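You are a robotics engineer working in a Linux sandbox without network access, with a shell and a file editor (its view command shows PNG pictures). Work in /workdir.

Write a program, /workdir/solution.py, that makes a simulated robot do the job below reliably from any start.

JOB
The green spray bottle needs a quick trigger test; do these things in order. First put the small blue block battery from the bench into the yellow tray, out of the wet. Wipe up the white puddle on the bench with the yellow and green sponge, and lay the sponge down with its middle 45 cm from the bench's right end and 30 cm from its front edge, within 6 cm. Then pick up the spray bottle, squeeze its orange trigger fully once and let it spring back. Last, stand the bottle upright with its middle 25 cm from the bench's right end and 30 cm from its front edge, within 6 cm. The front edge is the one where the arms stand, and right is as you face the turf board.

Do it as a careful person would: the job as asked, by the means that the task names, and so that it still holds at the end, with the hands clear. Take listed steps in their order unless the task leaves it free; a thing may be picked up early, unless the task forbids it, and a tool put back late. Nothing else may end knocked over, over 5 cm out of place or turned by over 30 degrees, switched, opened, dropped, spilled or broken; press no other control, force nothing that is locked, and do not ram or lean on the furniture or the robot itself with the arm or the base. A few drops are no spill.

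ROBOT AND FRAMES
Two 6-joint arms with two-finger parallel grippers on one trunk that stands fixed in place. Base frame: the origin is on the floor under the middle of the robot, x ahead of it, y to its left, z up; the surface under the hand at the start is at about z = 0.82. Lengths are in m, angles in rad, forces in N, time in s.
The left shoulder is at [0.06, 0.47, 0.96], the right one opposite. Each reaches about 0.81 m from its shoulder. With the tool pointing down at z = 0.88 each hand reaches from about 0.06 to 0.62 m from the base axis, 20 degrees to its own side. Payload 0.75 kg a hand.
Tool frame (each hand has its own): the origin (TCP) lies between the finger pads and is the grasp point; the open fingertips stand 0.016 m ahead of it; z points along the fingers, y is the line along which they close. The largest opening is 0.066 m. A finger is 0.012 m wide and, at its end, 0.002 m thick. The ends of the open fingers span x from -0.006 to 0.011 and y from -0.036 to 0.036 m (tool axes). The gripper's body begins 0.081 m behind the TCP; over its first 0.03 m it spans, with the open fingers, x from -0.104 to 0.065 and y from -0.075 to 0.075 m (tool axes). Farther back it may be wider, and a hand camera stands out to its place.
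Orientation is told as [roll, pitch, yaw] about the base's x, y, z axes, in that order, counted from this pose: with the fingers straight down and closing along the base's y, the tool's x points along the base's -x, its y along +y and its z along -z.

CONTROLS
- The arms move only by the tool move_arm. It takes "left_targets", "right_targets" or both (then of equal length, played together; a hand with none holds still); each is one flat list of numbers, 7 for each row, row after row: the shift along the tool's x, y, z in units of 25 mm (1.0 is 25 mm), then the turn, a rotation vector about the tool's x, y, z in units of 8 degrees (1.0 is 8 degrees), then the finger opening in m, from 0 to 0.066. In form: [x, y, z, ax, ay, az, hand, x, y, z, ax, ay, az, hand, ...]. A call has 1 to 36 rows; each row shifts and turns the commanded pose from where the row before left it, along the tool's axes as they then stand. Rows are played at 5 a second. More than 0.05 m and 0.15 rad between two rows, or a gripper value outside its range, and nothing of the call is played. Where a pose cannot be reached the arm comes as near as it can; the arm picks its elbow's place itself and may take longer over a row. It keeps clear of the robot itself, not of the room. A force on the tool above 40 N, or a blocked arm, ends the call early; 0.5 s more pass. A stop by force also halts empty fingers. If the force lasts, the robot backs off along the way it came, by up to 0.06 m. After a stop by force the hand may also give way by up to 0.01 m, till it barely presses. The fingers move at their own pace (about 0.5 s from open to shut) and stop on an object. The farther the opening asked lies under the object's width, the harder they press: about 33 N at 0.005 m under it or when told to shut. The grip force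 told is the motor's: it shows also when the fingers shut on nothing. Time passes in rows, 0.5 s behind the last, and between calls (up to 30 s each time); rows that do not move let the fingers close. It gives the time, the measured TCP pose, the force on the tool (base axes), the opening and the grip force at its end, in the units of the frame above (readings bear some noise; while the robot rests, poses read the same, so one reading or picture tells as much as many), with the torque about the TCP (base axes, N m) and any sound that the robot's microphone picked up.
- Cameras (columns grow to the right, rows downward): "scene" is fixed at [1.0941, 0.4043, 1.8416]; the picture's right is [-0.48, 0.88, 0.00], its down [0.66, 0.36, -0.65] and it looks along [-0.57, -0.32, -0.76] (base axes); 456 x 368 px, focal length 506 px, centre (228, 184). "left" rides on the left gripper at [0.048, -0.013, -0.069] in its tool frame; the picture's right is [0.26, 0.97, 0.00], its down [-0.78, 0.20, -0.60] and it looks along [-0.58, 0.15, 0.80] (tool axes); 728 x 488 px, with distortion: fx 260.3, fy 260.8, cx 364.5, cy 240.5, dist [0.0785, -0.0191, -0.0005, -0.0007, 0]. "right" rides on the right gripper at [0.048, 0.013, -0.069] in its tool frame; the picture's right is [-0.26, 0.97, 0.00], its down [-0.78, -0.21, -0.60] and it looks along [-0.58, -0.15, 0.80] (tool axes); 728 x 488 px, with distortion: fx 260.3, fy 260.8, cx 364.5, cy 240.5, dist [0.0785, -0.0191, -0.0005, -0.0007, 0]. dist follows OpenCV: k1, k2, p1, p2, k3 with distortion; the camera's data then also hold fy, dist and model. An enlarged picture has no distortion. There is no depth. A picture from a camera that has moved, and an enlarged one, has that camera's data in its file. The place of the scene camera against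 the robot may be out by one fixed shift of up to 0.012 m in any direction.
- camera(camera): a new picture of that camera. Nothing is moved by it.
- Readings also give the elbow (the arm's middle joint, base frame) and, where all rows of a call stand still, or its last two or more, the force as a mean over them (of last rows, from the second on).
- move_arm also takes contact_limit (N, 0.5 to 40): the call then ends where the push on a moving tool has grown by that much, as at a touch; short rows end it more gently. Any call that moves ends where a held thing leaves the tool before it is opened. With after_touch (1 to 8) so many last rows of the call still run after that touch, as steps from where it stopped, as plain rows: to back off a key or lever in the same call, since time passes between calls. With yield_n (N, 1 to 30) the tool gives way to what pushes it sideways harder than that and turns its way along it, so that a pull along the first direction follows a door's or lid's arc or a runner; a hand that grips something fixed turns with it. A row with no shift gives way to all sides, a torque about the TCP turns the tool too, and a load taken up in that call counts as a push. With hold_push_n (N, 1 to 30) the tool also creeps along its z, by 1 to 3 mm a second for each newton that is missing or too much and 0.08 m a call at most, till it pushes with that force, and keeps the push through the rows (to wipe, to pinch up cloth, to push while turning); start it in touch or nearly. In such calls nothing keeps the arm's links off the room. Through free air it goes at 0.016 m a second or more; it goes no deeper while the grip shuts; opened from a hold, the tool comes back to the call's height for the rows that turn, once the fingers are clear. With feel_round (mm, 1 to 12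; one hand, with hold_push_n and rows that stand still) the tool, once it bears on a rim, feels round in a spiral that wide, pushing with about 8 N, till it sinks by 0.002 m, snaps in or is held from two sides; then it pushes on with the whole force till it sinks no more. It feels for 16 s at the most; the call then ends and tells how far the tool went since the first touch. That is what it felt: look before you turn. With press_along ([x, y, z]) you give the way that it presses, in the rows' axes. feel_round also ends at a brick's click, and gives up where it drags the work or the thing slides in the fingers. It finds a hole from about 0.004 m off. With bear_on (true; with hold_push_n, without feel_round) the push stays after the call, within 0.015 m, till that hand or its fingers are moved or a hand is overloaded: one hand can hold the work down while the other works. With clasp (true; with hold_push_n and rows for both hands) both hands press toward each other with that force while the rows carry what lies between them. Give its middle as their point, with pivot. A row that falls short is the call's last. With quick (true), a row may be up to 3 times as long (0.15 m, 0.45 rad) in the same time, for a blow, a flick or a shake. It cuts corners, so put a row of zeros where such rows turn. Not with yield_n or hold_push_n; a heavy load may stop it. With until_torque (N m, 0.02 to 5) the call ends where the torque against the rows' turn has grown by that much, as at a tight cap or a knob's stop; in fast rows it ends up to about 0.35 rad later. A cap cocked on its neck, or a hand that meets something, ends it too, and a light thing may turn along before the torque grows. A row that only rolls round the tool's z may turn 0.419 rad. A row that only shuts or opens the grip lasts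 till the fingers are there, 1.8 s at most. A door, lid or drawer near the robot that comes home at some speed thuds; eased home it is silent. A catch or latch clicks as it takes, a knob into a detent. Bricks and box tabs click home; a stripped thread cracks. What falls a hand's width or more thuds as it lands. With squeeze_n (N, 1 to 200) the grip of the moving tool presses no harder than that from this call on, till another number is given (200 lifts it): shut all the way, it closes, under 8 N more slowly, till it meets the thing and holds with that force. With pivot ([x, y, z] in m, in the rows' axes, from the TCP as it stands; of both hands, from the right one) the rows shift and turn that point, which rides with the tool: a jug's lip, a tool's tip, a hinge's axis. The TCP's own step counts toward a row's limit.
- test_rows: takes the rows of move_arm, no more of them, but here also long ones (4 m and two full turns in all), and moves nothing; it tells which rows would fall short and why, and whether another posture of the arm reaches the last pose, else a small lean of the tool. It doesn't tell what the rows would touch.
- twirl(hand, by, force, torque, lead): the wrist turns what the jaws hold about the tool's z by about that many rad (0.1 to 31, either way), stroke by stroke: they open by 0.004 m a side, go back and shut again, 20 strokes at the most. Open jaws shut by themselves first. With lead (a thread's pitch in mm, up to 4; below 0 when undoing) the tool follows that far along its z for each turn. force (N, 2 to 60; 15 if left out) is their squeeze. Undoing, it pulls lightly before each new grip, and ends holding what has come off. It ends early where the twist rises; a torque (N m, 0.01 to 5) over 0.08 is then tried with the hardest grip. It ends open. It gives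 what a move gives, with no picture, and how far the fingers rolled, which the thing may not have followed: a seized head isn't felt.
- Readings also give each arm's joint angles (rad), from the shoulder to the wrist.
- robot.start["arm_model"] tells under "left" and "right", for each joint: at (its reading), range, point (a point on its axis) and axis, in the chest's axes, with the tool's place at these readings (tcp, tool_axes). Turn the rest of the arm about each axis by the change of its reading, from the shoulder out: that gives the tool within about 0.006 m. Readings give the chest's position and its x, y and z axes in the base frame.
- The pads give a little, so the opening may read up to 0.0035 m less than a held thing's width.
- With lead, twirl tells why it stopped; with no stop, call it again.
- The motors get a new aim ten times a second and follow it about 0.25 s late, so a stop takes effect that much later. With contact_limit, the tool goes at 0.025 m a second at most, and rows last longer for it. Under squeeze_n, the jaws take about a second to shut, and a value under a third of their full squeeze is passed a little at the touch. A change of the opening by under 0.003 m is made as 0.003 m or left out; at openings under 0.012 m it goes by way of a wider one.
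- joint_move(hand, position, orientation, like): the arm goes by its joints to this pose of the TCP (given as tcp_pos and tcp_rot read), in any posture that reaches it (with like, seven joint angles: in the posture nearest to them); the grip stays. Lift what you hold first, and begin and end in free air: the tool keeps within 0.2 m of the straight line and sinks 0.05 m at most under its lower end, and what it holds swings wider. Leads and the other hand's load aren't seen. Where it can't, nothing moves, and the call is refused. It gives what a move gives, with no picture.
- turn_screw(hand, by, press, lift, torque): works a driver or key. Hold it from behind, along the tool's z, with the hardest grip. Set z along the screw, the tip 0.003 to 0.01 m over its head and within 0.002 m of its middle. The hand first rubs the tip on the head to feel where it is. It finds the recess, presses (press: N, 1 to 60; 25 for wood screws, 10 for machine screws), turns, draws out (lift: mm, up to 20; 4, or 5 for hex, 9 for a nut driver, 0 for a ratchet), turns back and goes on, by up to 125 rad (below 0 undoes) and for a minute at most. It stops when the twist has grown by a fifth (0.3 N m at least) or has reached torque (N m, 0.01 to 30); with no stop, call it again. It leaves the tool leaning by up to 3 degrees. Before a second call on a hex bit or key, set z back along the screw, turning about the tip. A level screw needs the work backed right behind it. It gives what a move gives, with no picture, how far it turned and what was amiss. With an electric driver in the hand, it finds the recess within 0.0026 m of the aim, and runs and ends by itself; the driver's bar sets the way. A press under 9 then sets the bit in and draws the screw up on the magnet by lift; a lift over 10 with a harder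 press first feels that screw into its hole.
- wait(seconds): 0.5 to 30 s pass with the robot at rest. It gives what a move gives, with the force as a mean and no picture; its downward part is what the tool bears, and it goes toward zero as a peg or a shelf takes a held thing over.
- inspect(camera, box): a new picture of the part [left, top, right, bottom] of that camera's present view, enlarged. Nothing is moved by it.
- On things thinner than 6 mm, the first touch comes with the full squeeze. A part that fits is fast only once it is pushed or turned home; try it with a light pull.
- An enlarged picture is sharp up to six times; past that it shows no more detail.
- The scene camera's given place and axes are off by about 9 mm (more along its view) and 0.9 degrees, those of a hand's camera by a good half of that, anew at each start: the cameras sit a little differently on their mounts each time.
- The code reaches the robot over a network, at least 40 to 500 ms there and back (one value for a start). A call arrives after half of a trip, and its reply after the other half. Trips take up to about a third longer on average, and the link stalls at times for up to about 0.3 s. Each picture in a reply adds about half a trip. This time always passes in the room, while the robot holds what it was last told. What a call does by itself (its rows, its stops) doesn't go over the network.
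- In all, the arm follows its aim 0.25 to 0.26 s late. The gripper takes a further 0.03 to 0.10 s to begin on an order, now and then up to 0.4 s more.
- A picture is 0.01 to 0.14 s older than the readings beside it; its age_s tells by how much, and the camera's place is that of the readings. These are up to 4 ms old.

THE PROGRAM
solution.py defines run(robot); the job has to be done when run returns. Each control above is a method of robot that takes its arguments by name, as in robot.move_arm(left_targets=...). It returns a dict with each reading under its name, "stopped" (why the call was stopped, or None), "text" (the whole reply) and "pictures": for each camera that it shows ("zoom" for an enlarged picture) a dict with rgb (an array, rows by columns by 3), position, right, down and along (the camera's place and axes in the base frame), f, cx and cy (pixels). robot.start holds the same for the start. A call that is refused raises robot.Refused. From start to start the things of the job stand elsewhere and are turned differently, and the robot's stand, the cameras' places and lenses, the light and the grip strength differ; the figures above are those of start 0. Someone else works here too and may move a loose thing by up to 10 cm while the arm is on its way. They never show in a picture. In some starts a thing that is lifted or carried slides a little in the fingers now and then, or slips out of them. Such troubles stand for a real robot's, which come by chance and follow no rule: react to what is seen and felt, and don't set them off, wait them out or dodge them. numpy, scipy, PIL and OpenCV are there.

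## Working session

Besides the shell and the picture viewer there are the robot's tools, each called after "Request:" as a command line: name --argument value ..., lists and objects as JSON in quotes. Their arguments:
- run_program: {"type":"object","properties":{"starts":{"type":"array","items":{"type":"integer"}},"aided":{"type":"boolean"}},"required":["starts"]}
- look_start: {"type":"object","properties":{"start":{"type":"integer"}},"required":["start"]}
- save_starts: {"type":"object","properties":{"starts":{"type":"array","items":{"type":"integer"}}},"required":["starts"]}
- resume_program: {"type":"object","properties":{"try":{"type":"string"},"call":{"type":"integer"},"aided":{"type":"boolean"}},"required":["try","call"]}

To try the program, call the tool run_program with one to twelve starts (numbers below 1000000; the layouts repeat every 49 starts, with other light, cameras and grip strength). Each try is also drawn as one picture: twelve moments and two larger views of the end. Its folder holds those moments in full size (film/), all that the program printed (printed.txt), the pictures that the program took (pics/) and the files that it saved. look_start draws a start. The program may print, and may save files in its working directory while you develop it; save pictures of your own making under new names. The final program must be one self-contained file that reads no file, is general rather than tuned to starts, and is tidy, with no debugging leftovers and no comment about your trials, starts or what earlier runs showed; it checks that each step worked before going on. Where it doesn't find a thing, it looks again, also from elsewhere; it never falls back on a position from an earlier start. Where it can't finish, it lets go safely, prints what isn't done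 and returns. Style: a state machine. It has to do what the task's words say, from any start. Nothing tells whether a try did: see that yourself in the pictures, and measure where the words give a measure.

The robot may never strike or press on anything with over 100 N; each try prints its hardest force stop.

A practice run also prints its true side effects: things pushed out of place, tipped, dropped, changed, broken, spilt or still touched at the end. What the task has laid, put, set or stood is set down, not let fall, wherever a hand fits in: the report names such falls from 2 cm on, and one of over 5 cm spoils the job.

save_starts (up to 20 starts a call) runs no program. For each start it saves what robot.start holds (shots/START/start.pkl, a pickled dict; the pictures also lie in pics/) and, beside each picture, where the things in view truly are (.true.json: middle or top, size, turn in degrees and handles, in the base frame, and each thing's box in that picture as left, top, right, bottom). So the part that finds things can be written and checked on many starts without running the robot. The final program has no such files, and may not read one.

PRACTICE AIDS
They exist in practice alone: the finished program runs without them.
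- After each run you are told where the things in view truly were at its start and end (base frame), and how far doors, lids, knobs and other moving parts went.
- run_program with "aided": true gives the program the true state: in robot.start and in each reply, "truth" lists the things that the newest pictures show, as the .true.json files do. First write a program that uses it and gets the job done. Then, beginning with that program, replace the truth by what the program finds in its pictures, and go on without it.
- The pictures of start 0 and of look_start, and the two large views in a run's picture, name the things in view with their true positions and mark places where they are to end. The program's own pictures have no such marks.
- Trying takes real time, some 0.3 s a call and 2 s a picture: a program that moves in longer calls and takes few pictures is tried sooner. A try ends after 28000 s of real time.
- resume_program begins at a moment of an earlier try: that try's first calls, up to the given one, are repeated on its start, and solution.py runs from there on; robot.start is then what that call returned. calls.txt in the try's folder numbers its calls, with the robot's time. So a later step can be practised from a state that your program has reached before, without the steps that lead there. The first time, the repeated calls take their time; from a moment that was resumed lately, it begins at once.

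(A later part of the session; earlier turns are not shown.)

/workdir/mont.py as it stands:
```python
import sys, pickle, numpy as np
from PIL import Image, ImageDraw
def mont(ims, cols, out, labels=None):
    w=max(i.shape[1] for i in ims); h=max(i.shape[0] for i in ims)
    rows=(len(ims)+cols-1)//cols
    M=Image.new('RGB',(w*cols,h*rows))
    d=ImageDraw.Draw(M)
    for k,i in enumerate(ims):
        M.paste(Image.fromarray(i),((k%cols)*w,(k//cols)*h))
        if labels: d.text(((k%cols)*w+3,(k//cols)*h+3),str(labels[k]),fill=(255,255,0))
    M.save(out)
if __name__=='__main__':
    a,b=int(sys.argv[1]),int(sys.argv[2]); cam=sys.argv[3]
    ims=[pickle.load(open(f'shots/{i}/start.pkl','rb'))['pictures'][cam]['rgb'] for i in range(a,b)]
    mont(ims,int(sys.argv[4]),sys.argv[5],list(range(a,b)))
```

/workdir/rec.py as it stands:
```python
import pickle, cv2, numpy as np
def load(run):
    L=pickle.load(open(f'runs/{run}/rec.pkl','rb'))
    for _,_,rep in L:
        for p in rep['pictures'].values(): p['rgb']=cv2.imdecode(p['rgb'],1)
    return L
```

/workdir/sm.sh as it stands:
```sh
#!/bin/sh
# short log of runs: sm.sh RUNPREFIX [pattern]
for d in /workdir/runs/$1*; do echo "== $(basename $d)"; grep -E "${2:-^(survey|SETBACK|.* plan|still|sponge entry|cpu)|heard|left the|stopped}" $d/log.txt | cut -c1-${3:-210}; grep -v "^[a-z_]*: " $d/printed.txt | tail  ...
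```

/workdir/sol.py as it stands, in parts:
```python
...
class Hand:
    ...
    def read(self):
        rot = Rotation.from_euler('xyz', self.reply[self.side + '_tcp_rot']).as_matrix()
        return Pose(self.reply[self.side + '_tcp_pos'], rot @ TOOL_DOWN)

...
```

```bash
cd /workdir; ls runs | tail -8; for r in 033 034; do ./sm.sh $r "^(DROP|tumbled|SETBACK|battery plan|locate battery|in hand)" 130 | grep -v "^not done: [wls]" | awk '/^==/{p=($0~/213/); print; next} /^DROP/{p=1} p'; done
```

```text
032_start9
033_start213
034_start1
034_start17
034_start2
034_start3
034_start6
034_start7
== 033_start213
    try: _run(_Rec(robot))
         ~~~~^^^^^^^^^^^^^
  File "solution.py", line 2060, in run
    Job(robot).run()
    ~~~^^^^^^^
  File "solution.py", line 1516, in __init__
    self.left, self.right = Hand(robot, 'left'), Hand(robot, 'right')
                            ~~~~^^^^^^^^^^^^^^^
  File "solution.py", line 796, in __init__
    view = View(robot.start['pictures'][side])
                ~~~~~~~~~~~~~~~~~~~~~~~^^^^^^
KeyError: 'left'
== 034_start1
DROP tray [0.544 0.319 0.885]
SETBACK stow_battery dropped on purpose
tumbled [0.535 0.314 0.845] [0.539 0.313 0.836] [0.112 0.152 0.982] 0.073
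battery plan left 47.9 az-0 ln5
locate battery [0.539 0.311] moved [-0.4 -2.2] 1.6 score 6.6 err [ 0.1 -2.2  2.5] [-1.3 -2.1  0.7]
locate battery [0.539 0.312] moved [0.2 1.1] -0.673 score 8.7 err [ 0.1 -2.2  0.7] [-1.2 -2.3  0.7]
in hand battery 0.978 [0.1 4.6 0.7] [0.2 1.6 1.3]
in hand battery 0.978 [0.024 0.078 0.925] [0.4 1.8 0. ]
== 034_start17
DROP roll [0.479 0.104 0.845]
SETBACK stow_battery dropped on purpose
tumbled [ 0.486 -0.029  0.841] [ 0.487 -0.027  0.835] [ 0.092  0.991 -0.102] 0.053
battery plan left 26.9 az180 ln30
locate battery [ 0.498 -0.021] moved [11.   6.1] 6.6 score 6.2 err [2.5 1.1 3.6] [ 2.8 -4.2 -0.4]
locate battery [ 0.498 -0.022] moved [-0.3 -1.8] 0.278 score 6.2 err [2.5 1.1 2.6] [ 2.2 -3.7 -0.4]
in hand battery 0.934 [-0.17  -0.857  0.36 ] [-0.074  0.841  0.245]
in hand battery 0.692 [ 0.973 -0.084  0.765] [-1.1  1.3 -0.1]
== 034_start2
DROP sponge edge [0.386 0.166 0.859]
SETBACK stow_battery dropped on purpose
tumbled [0.375 0.113 0.839] [0.376 0.112 0.834] [ 0.017 -0.121 -0.993] 0.083
battery plan left 14.5 az180 ln15
locate battery [0.378 0.108] moved [ 1.4 -3.9] -0.692 score 8.1 err [-0.5 -0.1  3. ] [-0.4 -3.5 -2.9]
locate battery [0.375 0.107] moved [-3.  -0.9] 0.514 score 9.5 err [-0.5 -0.1  3.2] [-1.2 -2.3 -2.9]
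in hand battery 0.677 [0.607 0.174 0.236] [1.1 0.5 0. ]
in hand battery 0.99 [ 0.675  0.06  -0.085] [ 0.6  1.2 -0.1]
== 034_start3
DROP sponge top [0.378 0.332 0.865]
SETBACK stow_battery dropped on purpose
tumbled [0.371 0.338 0.864] [0.373 0.339 0.867] [ 0.131 -0.22   0.967] 0.113
battery plan left 45.5 az-0 ln25
locate battery [0.379 0.345] moved [6.4 6.1] -1.1 score 6.0 err [-0.1  0.3  6.9] [-0.927 -0.949  0.855]
locate battery [0.377 0.342] moved [-1.5 -2.4] -0.222 score 7.4 err [-0.1  0.3  4.5] [-0.796 -0.704  0.855]
in hand battery 0.962 [-1.2  0.6  1.6] [-0.177  0.563 -0.514]
in hand battery 0.641 [ 0.018 -0.16  -0.086] [-0.651  0.806  0.907]
== 034_start6
DROP tray [0.566 0.328 0.885]
SETBACK stow_battery dropped on purpose
tumbled [0.598 0.339 0.842] [0.603 0.34  0.837] [-0.258  0.298  0.919] 0.076
battery plan left 97.6 az-8 ln20
locate battery [0.598 0.34 ] moved [-5.1 -0.2] -2.1 score 5.0 err [-1.6 -1.3  4.2] [ 1.6  1.8 -1.6]
locate battery [0.598 0.337] moved [ 0.2 -2.8] -3.9 score 2.4 err [-1.6 -1.3  4.7] [ 0.7  1.9 -1.6]
SETBACK pick_battery the jaws missed the battery
tumbled [0.604 0.348 0.852] [0.612 0.346 0.844] [-0.605  0.796 -0.003] 0.041
battery plan left 78.5 az-172 ln25
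locate battery [0.614 0.344] moved [ 2.2 -2.6] -3.0 score 2.3 err [-1.8 -1.4  5.8] [ 0.7  1.4 -1.4]
locate battery [0.612 0.344] moved [-2.   0.6] 3.1 score 1.7 err [-1.8 -1.4  1.5] [ 0.5  3.9 -1.4]
SETBACK pick_battery the left arm stopped in row 6 (left hand): the held thing left the tool; the commanded pose is now the measur
tumbled [0.601 0.346 0.851] [0.613 0.346 0.841] [-0.631  0.776 -0.02 ] 0.037
battery plan left 80.4 az-172 ln15
locate battery [0.612 0.343] moved [-0.6 -2.9] -1.3 score 4.6 err [-1.9 -1.4  6.3] [-0.5  1.6 -1.3]
locate battery [0.612 0.342] moved [ 0.1 -1.4] -0.308 score 2.8 err [-1.9 -1.4  5.6] [-2.1  2.4 -1.3]
in hand battery 0.869 [-0.2  2.2 -4.5] [1.6 5.  7.2]
in hand battery 0.675 [8.3 0.  9.5] [-0.249  0.243  0.284]
locate battery [0.429 0.114] moved [ 1. -6.] -179.7 score 7.4 err [-1.9 -1.4 10.9] [-2.6  2.3 -1.3]
tumbled [0.428 0.126 0.848] [0.431 0.124 0.837] [-0.168 -0.986 -0.024] 0.063
battery plan left 13.2 az180 ln25
locate battery [0.43 0.12] moved [-0.8 -3.4] -0.014 score 7.4 err [-1.9 -1.5  2.6] [ 1.2  1.1 -1.2]
locate battery [0.431 0.119] moved [ 0.5 -1.1] -0.302 score 8.3 err [-1.9 -1.5  1.9] [ 1.   0.9 -1.2]
in hand battery 1.0 [-0.669  0.479 -0.727] [-0.999 -0.29  -0.578]
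SETBACK stow_battery the tray is not in sight
in hand battery 1.0 [-0.134  0.049  0.281] [-0.085  0.427 -0.08 ]
locate battery [0.425 0.336] moved [3.9 0.8] 0.154 score 7.8 err [-1.9 -1.5  1.3] [ 1.7  1.  -1.2]
tumbled [0.42  0.337 0.846] [0.422 0.338 0.837] [ 0.171 -0.985 -0.035] 0.059
battery plan left 18.0 az-0 ln25
locate battery [0.424 0.335] moved [ 2.  -3.7] -1.0 score 8.0 err [-2.2 -1.7  1. ] [ 1.3  0.8 -1.3]
locate battery [0.423 0.334] moved [-1.5 -0.3] -0.241 score 5.7 err [-2.2 -1.7  1.4] [ 1.5  1.  -1.3]
in hand battery 1.0 [ 0.334  0.485 -0.084] [-0.158  0.165 -0.311]
SETBACK stow_battery the tray is not in sight
in hand battery 0.872 [0.7 0.  1.4] [ 0.3  2.2 -0.1]
locate battery [0.44  0.258] moved [4.6 1.2] -0.522 score 7.5 err [-2.2 -1.7  1.3] [ 1.8  0.7 -1.3]
tumbled [0.435 0.26  0.847] [0.438 0.259 0.838] [ 0.194 -0.974 -0.119] 0.06
battery plan left 65.0 az180 ln25
locate battery [0.431 0.261] moved [-7.1  1.6] 0.458 score 7.6 err [-2.4 -1.7  7. ] [ 0.9  1.3 -1.2]
locate battery [0.429 0.258] moved [-2.1 -3.1] -0.633 score 6.5 err [-2.4 -1.7  8.9] [ 2.1  1.3 -1.2]
in hand battery 0.907 [ 0.6  2.3 -4.1] [ 0.8  2.  -0.5]
in hand battery 0.872 [ 1.6 -0.3  0.7] [0.2 2.1 0.4]
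== 034_start7
DROP sponge edge [0.403 0.227 0.859]
SETBACK stow_battery dropped on purpose
tumbled [0.419 0.281 0.836] [0.42  0.281 0.831] [-0.041  0.101 -0.994] 0.088
battery plan left 14.2 az-0 ln20
locate battery [0.418 0.279] moved [-2.5 -2.5] 1.1 score 6.9 err [-0.1  4.   3.2] [0.533 0.438 0.211]
locate battery [0.418 0.278] moved [-0.145 -0.316] -0.24 score 7.3 err [-0.1  4.   3. ] [-0.135  0.698  0.211]
in hand battery 0.768 [ 0.364 -0.604 -0.43 ] [ 0.085  0.07  -0.102]
in hand battery 0.677 [-0.015  0.11  -0.005] [0.463 0.096 0.239]
```

```bash
cd /workdir; tail -32 runs/034_start6/log.txt | cut -c1-170; python3 - <<'EOF'
import re,subprocess
L=open('/workdir/runs/034_start6/log.txt').read().split('\n'); last=0
for l in L:
    m=re.match(r'\s+#(\d+)',l)
    if m: last=int(m[1])
    if l.startswith(('SETBACK','tray plan','DROP','locate tray')): print(last,l[:120])
EOF
cat pics.py | head -20
```

```text
  #241 480.3 l 9  [0.4411, 0.2674, 0.8702] F [21.8, -8.0, -3.3] w 0.04 0.1 
  #242 camera {'camera': 'left'}
locate battery [0.429 0.258] moved [-2.1 -3.1] -0.633 score 6.5 err [-2.4 -1.7  8.9] [ 2.1  1.3 -1.2]
  #243 483.6 l 9  [0.4348, 0.26, 0.8381] F [6.2, -1.1, 6.4] w 0.04 0.1 
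  #244 485.3 l 3  [0.4345, 0.2586, 0.8376] F [5.7, -1.7, 7.8] w 0.016 33.0 
  #245 487.3 l 6  [0.4342, 0.259, 0.8576] F [-3.3, 1.4, -10.4] w 0.016 33.0 
  #246 camera {'camera': 'left'}
in hand battery 0.907 [ 0.6  2.3 -4.1] [ 0.8  2.  -0.5]
tray plan 32.4 [0.006 0.006 0.026] az0 ln23
  #247 494.4 l 27  [0.5474, 0.3117, 0.9483] F [-17.8, 8.3, -3.6] w 0.016 32.9 
  #248 camera {'camera': 'left'}
locate tray [0.588 0.318] moved [-2.8 -4.8] -0.525 score 5.8 err [-2.4 -1.7  0.3] [ 1.7  2.1 -1.2]
  #249 497.0 l 6  [0.5733, 0.3211, 0.9256] F [-19.1, 7.9, -2.0] w 0.016 32.9 
  #250 camera {'camera': 'left'}
locate tray [0.579 0.314] moved [-9.2 -4.2] -0.037 score 7.9 err [-2.4 -1.7  0.2] [ 1.7  2.1 -1.2]
  #251 499.8 l 6  [0.5852, 0.3235, 0.8946] F [4.3, -2.2, 6.3] w 0.016 33.3 
  #252 camera {'camera': 'left'}
in hand battery 0.872 [ 1.6 -0.3  0.7] [0.2 2.1 0.4]
  #253 502.6 l 7  [0.5857, 0.3232, 0.8651] F [2.1, -2.3, 6.7] w 0.016 33.0 
  #254 504.1 l 3  [0.5859, 0.3231, 0.8648] F [-17.0, 5.8, 3.1] w 0.016 33.3 
  #255 506.0 l 5  [0.5884, 0.3244, 0.8587] F [-9.2, 3.7, 8.9] w 0.016 32.8 
  #256 508.0 l 6  [0.5904, 0.3237, 0.8551] F [2.6, 0.1, 12.9] w 0.016 32.6 
  #257 509.1 l 1  [0.59, 0.3238, 0.8547] F [-3.6, 2.3, 6.5] w 0.016 32.5 
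  #258 511.6 l 3  [0.5901, 0.3241, 0.855] F [2.4, -1.1, 0.9] w 0.026 0.0 
  #259 513.6 l 6  [0.5915, 0.323, 0.899] F [-1.6, 0.8, -10.8] w 0.026 0.1 
  #260 516.0 l 8  [0.5706, 0.3122, 0.9596] F [-2.1, 1.3, -9.8] w 0.026 0.1 
  #261 518.5 l 8  [0.549, 0.3351, 0.9355] F [12.4, -4.3, -0.8] w 0.066 0.0 
  #262 camera {'camera': 'left'}
locate tray [0.588 0.315] moved [9.7 1.1] 0.695 score 9.5 err [-2.4 -1.7  4.9] [-0.2  1.9 -1.2]
  #263 521.6 l 8  [0.5477, 0.337, 0.9874] F [-1.2, 0.0, -9.4] w 0.066 0.1 
  #264 524.5 l 10  [0.2787, 0.3996, 1.1109] F [9.7, -1.7, 7.1] w 0.066 0.2 
cpu 92.9
16 locate tray [0.577 0.305] moved [-6.1 -5.3] 0.103 score 10.1 err [-0.7 -0.2  5.5] [-0.4  2.5 -1.7]
26 DROP tray [0.566 0.328 0.885]
28 SETBACK stow_battery dropped on purpose
55 SETBACK pick_battery the jaws missed the battery
84 SETBACK pick_battery the left arm stopped in row 6 (left hand): the held thing left the tool; the commanded pose is now 
158 tray plan 41.9 [-0.001  0.007  0.024] az-14 ln24
160 locate tray [0.553 0.297] moved [-37.  -25.9] -0.134 score 6.7 err [-1.9 -1.5  0.5] [ 1.2  0.8 -1.2]
161 tray plan 4.7 [ 0.002 -0.001  0.024] az1 ln24
163 SETBACK stow_battery the tray is not in sight
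201 tray plan 12.4 [0.007 0.    0.029] az-15 ln25
203 locate tray [0.568 0.307] moved [-23.2 -15.4] -0.22 score 6.0 err [-2.2 -1.7  0.5] [ 1.8  0.7 -1.3]
204 tray plan 4.3 [0.007 0.    0.029] az-15 ln25
206 locate tray [0.542 0.293] moved [-25.6 -14.1] 0.397 score 3.7 err [-2.2 -1.7 -0.6] [ 1.8  0.8 -1.3]
207 tray plan 3.7 [0.007 0.    0.029] az-15 ln25
209 SETBACK stow_battery the tray is not in sight
246 tray plan 32.4 [0.006 0.006 0.026] az0 ln23
248 locate tray [0.588 0.318] moved [-2.8 -4.8] -0.525 score 5.8 err [-2.4 -1.7  0.3] [ 1.7  2.1 -1.2]
250 locate tray [0.579 0.314] moved [-9.2 -4.2] -0.037 score 7.9 err [-2.4 -1.7  0.2] [ 1.7  2.1 -1.2]
262 locate tray [0.588 0.315] moved [9.7 1.1] 0.695 score 9.5 err [-2.4 -1.7  4.9] [-0.2  1.9 -1.2]
import sys
from mont import *
from rec import load
import cv2
run=sys.argv[1]; L=load(run)
k=float(sys.argv[3]) if len(sys.argv)>3 else .5; cols=int(sys.argv[4]) if len(sys.argv)>4 else 4
sel=[]
for s in sys.argv[2].split(','):
    a=s.split('-'); sel+=range(int(a[0]),min(int(a[-1])+1,len(L)))
P=[(f'{n} {c}',p['rgb']) for n in sel for c,p in L[n][2]['pictures'].items()]
mont([cv2.resize(im,None,fx=k*488/im.shape[0],fy=k*488/im.shape[0],interpolation=cv2.INTER_AREA) for _,im in P],cols,'v/z.png',[n for n,_ in P])
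```

```bash
cd /workdir; ls; ls runs 2>/dev/null | tail -20; cat final.sh build.sh build_drop.sh; wc -l src/*
```

```text
__pycache__
body.py
body_bottle.py
body_far.py
body_sponge.py
body_x.py
build.sh
build_drop.sh
build_topple.sh
dev.py
dev_drop.py
dev_topple.py
e1.py
e10.py
e11.py
e12.py
e13.py
e14.py
e15.py
e2.py
e3.py
e4.py
e5.py
e6.py
e7.py
e8.py
e9.py
ed.py
final.sh
harness.py
lagdata.npy
lagseq.pkl
lib0.py
lint.py
m2.py
mont.py
off.py
old
pics
pics.py
pm.py
puddles.pkl
rec.py
replay.py
runs
shots
sm.sh
sol.py
solution.py
src
start0
t1.py
t10.py
t11.py
t12.py
t13.py
t14.py
t15.py
t16.py
t17.py
t18.py
t19.py
t2.py
t20.py
t21.py
t22.py
t23.py
t24.py
t25.py
t26.py
t27.py
t28.py
t29.py
t3.py
t30.py
t31.py
t32.py
t33.py
t34.py
t35.py
t36.py
t37.py
t38.py
t39.py
t4.py
t40.py
t41.py
t42.py
t43.py
t44.py
t45.py
t46.py
t47.py
t5.py
t6.py
t7.py
t8.py
t9.py
tab.py
v
031_start219
031_start220
031_start221
031_start222
031_start223
032_start1
032_start17
032_start2
032_start3
032_start4
032_start6
032_start7
032_start9
033_start213
034_start1
034_start17
034_start2
034_start3
034_start6
034_start7
#!/bin/sh
# the deliverable: sources without the note lines and without the harness
cd /workdir; cat src/*.py | grep -v "^ *note(" > solution.py
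python3 -m py_compile solution.py; awk 'length>120{print FILENAME": "FNR": "length}' solution.py; grep -n "note(\|azl" solution.py; wc -l solution.py
#!/bin/sh
cd /workdir; cat src/*.py > sol.py; cat sol.py harness.py > solution.py
#!/bin/sh
cd /workdir; ./build.sh; cat dev_drop.py >> solution.py; python3 -m py_compile solution.py
   147 src/10_geometry.py
    82 src/20_shapes.py
   477 src/30_vision.py
   251 src/40_arm.py
   129 src/50_plan.py
   109 src/55_bench.py
   287 src/57_grasps.py
   578 src/60_job.py
  2060 total
```

```bash
cd /workdir; cat src/60_job.py
```

```text
# ---------------------------------------------------------------- the job

STEPS = ('put the battery into the tray', 'wipe up the puddle', 'lay the sponge in its place',
         'squeeze the trigger', 'stand the bottle in its place')
STOW, WIPE, LAY, SQUEEZE, STAND = STEPS
# Points on the bench at which the hands look first, and those at which they look when something is missing.
LOOKOUTS = ((0.27, -0.3), (0.52, -0.14), (0.36, -0.04), (0.27, 0.16), (0.53, 0.22))
MORE_LOOKOUTS = ((0.48, -0.35), (0.3, -0.18), (0.6, 0.0), (0.45, 0.08), (0.4, 0.36))
GOAL_LIMIT = 0.047
# Metres a row; the tall bottle, which tips easily, goes slowly.
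CARRY_PACE, BOTTLE_PACE = 0.018, 0.008
SPONGE_GRIP = 0.044
SHALLOW_HOLD = 0.202
WIPE_PRESS = 0.005
RELAY_COST = 100
MOST_VISITS = 10

Held = namedtuple('Held', 'hand name grip')


def chosen(choice, what):
    if choice is None:
        raise Setback(f'no way was found to {what}')
    return choice.result


class Job:
    """A state machine: each state is a method that does one step, checks it and returns the next state."""

    def __init__(self, robot):
        self.robot, self.bench = robot, Bench()
        self.left, self.right = Hand(robot, 'left'), Hand(robot, 'right')
        self.left.twin, self.right.twin = self.right, self.left
        self.done = set()
        self.held = None
        self.battery_upset = self.battery_laid = False
        self.visits = Counter()

    def run(self):
        state = self.rise
        while state:
            self.visits[state] += 1
            if state != self.choose and self.visits[state] > MOST_VISITS:
                state = self.finish
            try:
                state = state()
            except (Setback, self.robot.Refused) as setback:
                print(f'{state.__name__}: {setback}')
                note('SETBACK', state.__name__, setback)
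                state = None if state == self.finish else self.recover
        for step in STEPS:
            if step not in self.done:
                print('not done:', step)

    # ------------------------------------------------------------ moving and looking

    def holds(self, hand):
        return self.held is not None and self.held.hand is hand

    def go(self, hand, pose):
        """Takes a hand, with what it holds, round the obstacles to a pose."""
        load, without, pace = (), [], 0.03
        if self.holds(hand):
            load, without = load_of(self.held.name, self.held.grip), [self.held.name]
            pace = BOTTLE_PACE if self.held.name in POSTURES else CARRY_PACE
        Planner(hand, self.bench.blocks(without) + hand.twin.blocks(), hand.width, load).go(pose, pace)

    def park(self, hand):
        """Takes an empty hand to its own side, high above the bench."""
        shoulder = hand.linkage.shoulder
        pose = Pose([0.27, 0.85 * shoulder[1], 1.12], tool_axes(-0.7 * shoulder[1], 0.2))
        bent_up = hand.linkage.solve(hand.read)[3] < 0
        if not bent_up and np.linalg.norm(hand.pose.p - pose.p) > 0.05:
            self.go(hand, pose)
        if bent_up or not hand.aim_known:
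            hand.swing(pose)

    def withdraw(self, hand):
        """Opens a hand, draws it back from whatever it is at, and parks it."""
        if hand.opening < OPEN:
            hand.grip(OPEN)
        if 'sponge' in self.bench.things and np.linalg.norm(hand.pose.p - self.bench.things['sponge'].p) < 0.055:
            self.leave_sponge(hand)
        pose = hand.pose
        if abs(pose.R[2, 2]) < 0.35:
            hand.creep(pose.backed(0.05), 0.01)
            hand.move(pose.backed(0.14))
        elif pose.p[2] < 1.06:
            ways = (pose.above(0.05), pose.raised(0.05), pose.backed(0.05))
            hand.creep(max(ways, key=lambda way: min(0.0, hand.linkage.slack(way))), 0.01)
        self.park(hand)

    def view(self, hand):
        """A hand's view without what it holds."""
        view = hand.look()
        if self.holds(hand):
            view.hide(KINDS[self.held.name].shape, (self.held.grip * hand.mount).inverse(), 8)
        return view

    def look_at(self, hand, point, far):
        self.go(hand, chosen(plan_lookout(self.bench, hand, point, far), 'look at the bench there'))
        return self.view(hand)

    def look_for_wet(self, hand):
        views = []
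        for far in (0.36, 0.25, 0.47):
            views.append(self.look_at(hand, self.bench.wet.mean(axis=0), far))
            wet = self.bench.still_wet(views)
            if wet is not None:
                return wet
        raise Setback('the wiped place is not in sight')

    def locate(self, hand, name, view=None):
        """Measures a thing and the hand's error anew; tells whether the thing is about where it was taken to be."""
        view, known, kind = view or self.view(hand), self.bench.things[name], KINDS[name]
        guesses = [known] + search_bench(view, kind.shape, known.p, 0.03, known.yaw + np.radians([-12, 0, 12]))
        found = list(filter(None, [sight(view, name, guesses, 0.03)] + sightings(view, name, 0.03)))
        if not found:
            raise Setback(f'the {name} is not in sight')
        best = max(found, key=lambda sighting: sighting.score)
        hand.error += best.correction
        view.tool = nudged(view.tool, best.correction)
        turned = wrap(best.pose.yaw - known.yaw, kind.period)
        self.bench.things[name] = Pose(best.pose.p, turn_z(known.yaw + turned))
        note('locate', name, best.pose.p[:2], 'moved', 1000*(best.pose.p - known.p)[:2], np.degrees(turned), 'score', best.score, 'err', 1000*hand.error[:3], np.degrees(hand.error[3:]))
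        return np.linalg.norm(best.pose.p - known.p) < 0.025 and abs(turned) < 0.25

    def approach(self, hand, name, stations):
        """Goes through poses given in a thing's frame and looks from each; tells whether the thing stayed put."""
        self.park(hand.twin)
        self.go(hand, self.bench.things[name] * stations[0])
        for station in stations[1:]:
            if not self.locate(hand, name):
                break
            hand.creep(self.bench.things[name] * station, 0.01)
        else:
            if self.locate(hand, name):
                return True
        hand.move(hand.pose.above(0.05), pace=0.015)
        return False

    def take(self, hand, name, opening, width):
        """Shuts the jaws on a thing and lifts it a little."""
        hand.grip(opening)
        if not hand.holding or abs(hand.width - width) > 0.009:
            raise Setback(f'the jaws missed the {name}')
        grip = self.bench.things[name].inverse() * hand.pose
        self.held = Held(hand, name, squared(grip) if name in ('sponge', 'bottle') else grip)
        hand.creep(hand.pose.raised(0.025), 0.008)
        del self.bench.things[name]
        self.check_grip()

    def check_grip(self):
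        """Sees how the thing now sits in the fingers; the sponge, squashed out of shape, is only felt."""
        hand, name, grip = self.held
        if not hand.holding:
            raise Setback(f'the {name} has left the fingers')
        if name == 'sponge':
            return
        view, kind, fits = hand.look(), KINDS[name], []
        for guess in (grip, grip.raised(0.016) if name == 'bottle' else squared(grip)):
            pose, share = fit_free(view, kind.shape, hand.pose * guess.inverse(), kind.handle, 0.015)
            fits.append((share, pose.inverse() * hand.pose))
        share, seen = max(fits, key=lambda fit: fit[0])
        shift = np.linalg.norm(seen.inverse()(kind.handle) - grip.inverse()(kind.handle))
        note('in hand', name, share, 1000*(seen.inverse()(kind.handle) - grip.inverse()(kind.handle)), np.degrees(turn_vector(grip.R.T @ seen.R)))
        if share > (0.5 if shift > 0.007 or seen.angle_to(grip) > 0.09 else 0.7):
            self.held = Held(hand, name, seen)
            if name == 'bottle' and grip(FINGERTIP)[2] < SHALLOW_HOLD <= seen(FINGERTIP)[2]:
                raise Setback('the bottle has slid down in the fingers')

    def set_down(self, place, opening=OPEN):
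        """Carries what is held to a place on the bench, sets it down there, lets go and sees where it is."""
        hand, name, _ = self.held
        self.go(hand, (place * self.held.grip).raised(0.025))
        self.check_grip()
        hand.touch_down(place * self.held.grip)
        self.bench.things[name] = place
        self.let_go(NECK_OPENING if name in FALLEN else opening)
        self.locate(hand, name)

    def let_go(self, opening):
        """Opens the jaws and draws the hand off the thing, so that the camera sees it."""
        hand, name, _ = self.held
        hand.grip(opening)
        self.held = None
        if name == 'sponge':
            self.leave_sponge(hand)
        elif name == 'battery':
            hand.creep(hand.pose.raised(0.045), 0.012)
        hand.creep(hand.pose.backed(0.065), 0.012)

    def leave_sponge(self, hand):
        """Lifts the open jaws off the sponge. If they are askew it sticks: they shut over it to feel for that."""
        pose = start = hand.pose
        for roll in np.radians([4, -4, 8, -8, 0]):
            hand.creep(pose.raised(0.034))
            hand.grip(SPONGE_GRIP)
            stuck = hand.holding
            note('leave sponge', stuck, hand.width)
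            if stuck:
                pose = Pose(start.p, turn(roll * heading(start.azimuth)) @ start.R)
                hand.creep(pose, floor=np.inf)
            hand.grip(OPEN)
            if not stuck:
                return
        raise Setback('the sponge sticks between the fingers')

    # ------------------------------------------------------------ states

    def rise(self):
        """Takes both hands straight up, over everything that stands on the bench."""
        for hand in (self.left, self.right):
            hand.creep(hand.pose.raised(max(0.0, 1.11 - hand.pose.p[2])), 0.012)
        return self.survey

    def survey(self):
        """Looks the bench over with both hands, and again from elsewhere for what has not been found."""
        bench, KINDS['battery'] = self.bench, FLAT_BATTERY
        found = {name: [] for name in KINDS if name != 'battery' or not (STOW in self.done or self.battery_upset)}
        views = {self.right: [], self.left: []}
        for points in (lambda: LOOKOUTS, lambda: self.hints(bench.missing(found)), lambda: MORE_LOOKOUTS):
            for point in sorted(points(), key=lambda point: point[1]):
                hand = self.left if point[1] > 0.03 else self.right
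                self.park(hand.twin)
                lookout = plan_lookout(bench, hand, point, 0.36)
                if lookout:
                    self.go(hand, lookout.result)
                    views[hand].append(hand.look())
                    for name in found:
                        found[name] += sightings(views[hand][-1], name, 0.06)
            errors, things = adjust(views, credible(found), 0.06)
            for hand, error in errors.items():
                hand.error += error
            bench.update(things, views[self.right] + views[self.left])
            note('survey', {k: np.round([*p.p[:2], np.degrees(p.yaw)], 3).tolist() for k, p in things.items()}, [round(float(strength(agreeing(g, KINDS[k].period))), 1) for k, g in found.items()], bench.front, bench.right, bench.wet is not None and (len(bench.wet), bench.wet.mean(0)[:2].round(3).tolist()), [h.error[2:3].round(4).tolist() + np.degrees(h.error[3:]).round(1).tolist() + [h.mount_found] for h in views])
            if self.battery_laid and 'battery' in found and 'tray' in things and bench.battery_in_tray(bench.views):
                self.done.add(STOW)
                del found['battery']
                things.pop('battery', None)
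            if not bench.missing(found) and bench.wet is not None:
                return self.pick_fallen if bench.posture in FALLEN else self.review
        if bench.missing(found) == {'battery'} and bench.wet is not None:
            return self.seek_battery
        raise Setback('not everything has been found')

    def hints(self, names):
        """Where the scene camera sees the things that the hands have not found."""
        view = View(self.robot.camera(camera='scene')['pictures']['scene'])
        return [sighting.pose.p for name in names for sighting in sightings(view, name, 0.01)[:1]]

    def review(self):
        """Goes by the survey as to what lies in its place; with nothing left to do, the job is at its end."""
        for before, step, name in ((WIPE, LAY, 'sponge'), (SQUEEZE, STAND, 'bottle')):
            self.done.discard(step)
            if before in self.done and self.bench.off_goal(name) < GOAL_LIMIT:
                self.done.add(step)
        return self.finish if self.done == set(STEPS) else self.choose

    def choose(self):
        """Picks the next step from what is done and what is in hand."""
        name = self.held and self.held.name
        if name == 'battery':
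            return self.stow_battery if self.holds(self.left) else self.hand_on
        if name == 'sponge':
            return self.lay_sponge if WIPE in self.done else self.wipe
        if name == 'bottle':
            if LAY not in self.done:
                return self.put_bottle_aside
            return self.stand_bottle if SQUEEZE in self.done else self.squeeze_trigger
        if STOW not in self.done and 'battery' not in self.bench.things:
            return self.seek_battery
        for step, state in ((STOW, self.pick_battery), (LAY, self.pick_sponge), (STAND, self.pick_bottle)):
            if step not in self.done:
                return state
        return self.survey

    def seek_battery(self):
        """Looks closely at a battery that has fallen, and so may lie askew, on another thing or in the tray."""
        bench = self.bench
        for spot in bench.blue_spots():
            hand, views = self.left if spot[1] > 0.03 else self.right, []
            self.park(hand.twin)
            for angle in np.radians([90, -90, 180]) + hand.linkage.bearing(spot):
                with suppress(Setback):
                    views.append(self.look_at(hand, spot + 0.05 * heading(angle), 0.19))
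            middle = fit_tumbled(views, spot)
            if middle:
                KINDS['battery'], bench.things['battery'] = askew_battery(middle)
                return self.choose
        if bench.battery_in_tray(bench.views):
            return self.leave_battery
        raise Setback('the battery has not been found')

    def leave_battery(self):
        """The battery stays as it lies in the tray: it was laid there, or it fell there and cannot be taken up."""
        if not self.battery_laid:
            print('the battery fell into the tray and could not be set down anew')
        self.bench.things.pop('battery', None)
        self.done.add(STOW)
        return self.choose

    def pick_battery(self):
        bench, left, right = self.bench, self.left, self.right
        if bench.tray_room is None:
            self.park(right)
            view = self.look_at(left, bench.things['tray'].p, 0.22)
            self.locate(left, 'tray', view)
            bench.map_tray([view])
        hand, choice = left, plan_battery(bench, left, lambda grip: plan_tray(bench, left, grip))
        if bench.in_tray(bench.things['battery']):
            if choice is None or self.battery_laid or self.visits[self.seek_battery] > MOST_VISITS / 2:
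                return self.leave_battery
        elif choice is None or choice.cost > RELAY_COST:
            relay = plan_battery(bench, right, lambda grip: plan_relay(bench, right, left, 'battery', grip))
            if relay and (choice is None or relay.cost + RELAY_COST < choice.cost):
                hand, choice = right, relay
        if choice is None:
            return self.make_room
        grip, width = choice.result, battery_width(choice.result)
        note('battery plan', hand.side, choice.cost, azl(grip))
        hand.opening = min(OPEN, width + 0.024)
        if not self.approach(hand, 'battery', battery_stations(grip)):
            return self.pick_battery
        hand.settle(bench.things['battery'] * grip, 0.002)
        self.battery_laid = False
        self.take(hand, 'battery', 0.0, width)
        return self.choose

    def hand_on(self):
        """Lays what is held where the left hand can reach it well."""
        hand, name, grip = self.held
        self.set_down(chosen(plan_relay(self.bench, hand, self.left, name, grip), f'hand the {name} on'))
        return self.choose if KINDS[name] is FLAT_BATTERY else self.survey

    def stow_battery(self):
        bench, hand = self.bench, self.left
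        choice = plan_tray(bench, hand, self.held.grip)
        if choice is None:
            return self.hand_on
        note('tray plan', choice.cost, choice.result.p, azl(choice.result))
        battery = choice.result * self.held.grip.inverse()
        far, near, over = tray_stations(choice.result)
        if not self.approach(hand, 'tray', [far]):
            return self.stow_battery
        hand.creep(bench.things['tray'] * near, 0.01)
        with suppress(Setback):
            if not self.locate(hand, 'tray'):
                return self.stow_battery
        hand.creep(bench.things['tray'] * over, 0.01)
        self.check_grip()
        hand.touch_down(bench.things['tray'] * battery * self.held.grip)
        self.battery_laid = True
        self.let_go(hand.width + 0.01)
        hand.opening = OPEN
        view = self.look_at(hand, bench.things['tray'].p, 0.22)
        self.locate(hand, 'tray', view)
        if not bench.battery_in_tray([view]):
            raise Setback('the battery is not in the tray')
        self.done.add(STOW)
        return self.choose

    def pick_sponge(self):
        bench, hand = self.bench, self.left

        def later(grip):
            lay = plan_goal(bench, hand, 'sponge', grip)
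            return lay if WIPE in self.done else lay and both(lay, plan_strokes(bench, hand, grip))

        choice = plan_sponge(bench, hand, later)
        if choice is None:
            return self.make_room
        entry = choice.result
        note('sponge plan', choice.cost, azl(entry[-1]))
        hand.opening = OPEN
        if not self.approach(hand, 'sponge', entry[:3]):
            return self.pick_sponge
        sponge = bench.things['sponge']
        hand.settle(sponge * entry[3])
        hand.settle(sponge * entry[4], 0.002)
        hand.creep(sponge * entry[5])
        pushed = sponge.shifted(sponge.R[:, 1] * entry[6].p[1])
        seen, share = fit_free(hand.look(), SPONGE, pushed, KINDS['sponge'].handle, 0.01)
        note('sponge entry', share, 1000*pushed.inverse()(seen.p), np.degrees(turn_vector(pushed.R.T @ seen.R)))
        if share < 0.45 or abs(seen.R[2, 1]) > np.radians(3.5):
            raise Setback('a finger has come down on the sponge')
        hand.settle(sponge * entry[6], 0.003)
        bench.things['sponge'] = pushed
        self.take(hand, 'sponge', SPONGE_GRIP, SPONGE_GRIP + 0.002)
        return self.choose

    def wipe(self):
        bench, hand = self.bench, self.held.hand
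        choice = plan_strokes(bench, hand, self.held.grip)
        strokes = chosen(choice, 'wipe the puddle')
        note('wipe plan', choice.cost, np.degrees(strokes[0].yaw), [p.p[:2].round(3).tolist() for p in strokes])
        self.go(hand, (strokes[0] * self.held.grip).raised(0.025))
        self.check_grip()
        grip = self.held.grip
        hand.touch_down(strokes[0] * grip)
        level = min(0.003, hand.pose.p[2] - (strokes[0] * grip).p[2])
        note('pressed', hand.pose.p[2] - (strokes[0] * grip).p[2])
        poses = [(stroke * grip).raised(level) for stroke in strokes]
        for start, end in zip(poses, poses[1:]):
            hand.rub(start, end, WIPE_PRESS)
        hand.creep(hand.pose.raised(0.025), 0.008)
        self.check_grip()
        self.go(hand, (chosen(plan_goal(bench, hand, 'sponge', grip), 'lay the sponge down') * grip).raised(0.025))
        bench.things['sponge'] = hand.pose * grip.inverse()
        wet = self.look_for_wet(hand.twin)
        del bench.things['sponge']
        self.park(hand.twin)
        note('still wet', len(wet))
        if not len(wet):
            bench.dry = True
            self.done.add(WIPE)
            return self.choose
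        before, bench.wet = bench.wet, wet
        if len(wet) > 0.8 * len(before):
            raise Setback('the sponge does not take the puddle up')
        return self.choose

    def lay_sponge(self):
        hand, name, grip = self.held
        self.set_down(chosen(plan_goal(self.bench, hand, name, grip), 'lay the sponge down'))
        if self.bench.off_goal(name) < GOAL_LIMIT:
            self.done.add(LAY)
        return self.choose

    def make_room(self):
        """With no way to a thing, the bottle is put aside; if it stands there already, the arms may stretch farther."""
        bench = self.bench
        if bench.posture == 'bottle' and np.linalg.norm(bench.things['bottle'].p[:2] - bench.aside) > 0.065:
            return self.pick_bottle
        for hand in (self.left, self.right):
            hand.linkage.most_stretch = min(0.99, hand.linkage.most_stretch + 0.01)
        return self.survey

    def pick_bottle(self):
        """Takes the bottle by its head: for the test, to stand it, or to put it aside."""
        bench, hand = self.bench, self.right

        def later(grip):
            stand = plan_goal(bench, hand, 'bottle', grip)
            return stand if SQUEEZE in self.done else stand and both(stand, plan_squeeze(bench, hand, self.left, grip))

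        choice = (LAY in self.done and plan_bottle(bench, hand, later)
                  or plan_bottle(bench, hand, lambda grip: plan_aside(bench, hand, 'bottle', grip), range(-24, 25, 8)))
        grip = chosen(choice, 'take the bottle')
        note('bottle plan', choice.cost, azl(grip))
        hand.opening = OPEN
        if not self.approach(hand, 'bottle', [grip.backed(0.07), grip.backed(0.04)]):
            return self.pick_bottle
        hand.settle(bench.things['bottle'] * grip, 0.002)
        self.take(hand, 'bottle', 0.0, 0.027)
        return self.choose

    def put_bottle_aside(self):
        hand, name, grip = self.held
        self.set_down(chosen(plan_aside(self.bench, hand, name, grip), 'put the bottle aside'))
        return self.pick_fallen if name in FALLEN else self.choose

    def squeeze_trigger(self):
        """The right hand holds the bottle up, and the left pinches its trigger against its neck."""
        holder, pincher = self.right, self.left
        choice = plan_squeeze(self.bench, holder, pincher, self.held.grip)
        if choice is None:
            return self.put_bottle_aside
        self.park(pincher)
        self.go(holder, choice.result.raised(0.025 - SQUEEZE_LIFT) * self.held.grip)
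        self.check_grip()
        holder.creep(choice.result * self.held.grip, 0.01)
        bottle = holder.pose * self.held.grip.inverse()
        pincher.opening = OPEN
        pincher.swing((bottle * PINCH).backed(0.14))
        for back, radius in ((0.14, 0.05), (0.08, 0.015), (0.048, 0.01), (0.028, 0.01)):
            pincher.creep((bottle * PINCH_ENTRY).backed(back), 0.01)
            seen, share = fit_free(pincher.look(), BOTTLE, bottle, (0.0, 0.0, 0.17), radius)
            note('pinch look', share, 1000*(seen([0, 0, .17]) - bottle([0, 0, .17])), np.degrees(turn_vector(seen.R @ bottle.R.T)))
            if share < 0.5 or pincher.linkage.slack(seen * PINCH) < -0.005:
                raise Setback('the bottle is not seen where it is held')
            bottle = seen
        pincher.settle((bottle * PINCH_ENTRY).backed(0.028))
        pincher.creep(bottle * PINCH_ENTRY, 0.006)
        pincher.settle(bottle * PINCH, 0.003)
        clicks = pincher.clicks
        with suppress(Setback):
            pincher.grip(0.0)
        if pincher.clicks == clicks and not 0.04 < pincher.width < 0.0475:
            raise Setback('the trigger has not gone home')
        self.done.add(SQUEEZE)
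        self.withdraw(pincher)
        return self.choose

    def stand_bottle(self):
        self.check_grip()
        hand, name, grip = self.held
        hand.creep(hand.pose.raised(BENCH_Z + 0.025 - (hand.pose * grip.inverse()).p[2]), 0.01)
        choice = plan_goal(self.bench, hand, name, grip)
        if choice is None:
            return self.put_bottle_aside
        self.set_down(choice.result)
        if self.bench.off_goal(name) < GOAL_LIMIT:
            self.done.add(STAND)
        return self.choose

    def pick_fallen(self):
        """Takes the fallen bottle by its neck: to raise it, or to lay it where there is room for that."""
        bench, name = self.bench, self.bench.posture
        for hand, then in ((self.right, plan_raising), (self.left, plan_raising), (self.right, plan_aside)):
            choice = plan_neck(bench, hand, name, partial(then, bench, hand, name))
            if choice:
                break
        else:
            return self.make_room
        grip = choice.result
        note('neck plan', hand.side, then.__name__, choice.cost, azl(grip))
        hand.opening = NECK_OPENING
        if not self.approach(hand, name, battery_stations(grip)):
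            return self.pick_fallen
        lowest = (bench.things[name] * grip).raised(-TIP_CLEARANCE)
        with suppress(Setback):
            hand.touch_down(lowest, 0.012)
        hand.creep(hand.pose.raised(0.001), floor=np.inf)
        self.take(hand, name, 0.0, 0.027)
        return self.raise_bottle

    def raise_bottle(self):
        hand, name, grip = self.held
        choice = plan_raising(self.bench, hand, name, grip)
        if choice is None:
            return self.put_bottle_aside
        for pose in choice.result:
            hand.move(pose * self.held.grip, pace=BOTTLE_PACE)
            self.check_grip()
        bottle = choice.result[-1] * FALLEN[name]
        self.held = Held(hand, 'bottle', FALLEN[name].inverse() * self.held.grip)
        self.set_down(Pose.on_bench(*bottle.p[:2], bottle.yaw), NECK_OPENING)
        return self.survey

    def recover(self):
        """Frees the hands after a setback, so that the bench can be looked over anew."""
        self.battery_upset = 'battery' in (*self.bench.things, self.held and self.held.name)
        if self.held and not self.held.hand.holding:
            self.held = None
        for hand in (self.left, self.right):
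            hand.mishaps.append(hand.pose)
            if not self.holds(hand):
                self.withdraw(hand)
        return self.put_by if self.held else self.survey

    def put_by(self):
        """Sets down close by what is held; a bottle that has slid till it stands on the bench is just let go."""
        hand, name, grip = self.held
        thing = hand.pose * grip.inverse()
        if name == 'bottle' and thing.p[2] < BENCH_Z + 0.008 and thing.R[2, 2] > 0.99:
            self.bench.things[name] = Pose.on_bench(*thing.p[:2], thing.yaw)
            self.let_go(OPEN)
        else:
            choice = plan_placing(self.bench, hand, name, grip, spots_near(thing.p, 0.15, 0.03),
                                  lambda yaw: 100 * abs(wrap(yaw - thing.yaw)))
            self.set_down(chosen(choice, f'put the {name} by'))
        return self.survey

    def finish(self):
        """Sets down whatever is still held and takes both hands clear."""
        if self.held and self.held.hand.holding:
            hand, name, grip = self.held
            hand.touch_down(resting(name, hand.pose * grip.inverse(), BENCH_Z) * grip)
        self.held = None
        for hand in (self.left, self.right):
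            self.withdraw(hand)


def run(robot):
    Job(robot).run()
```

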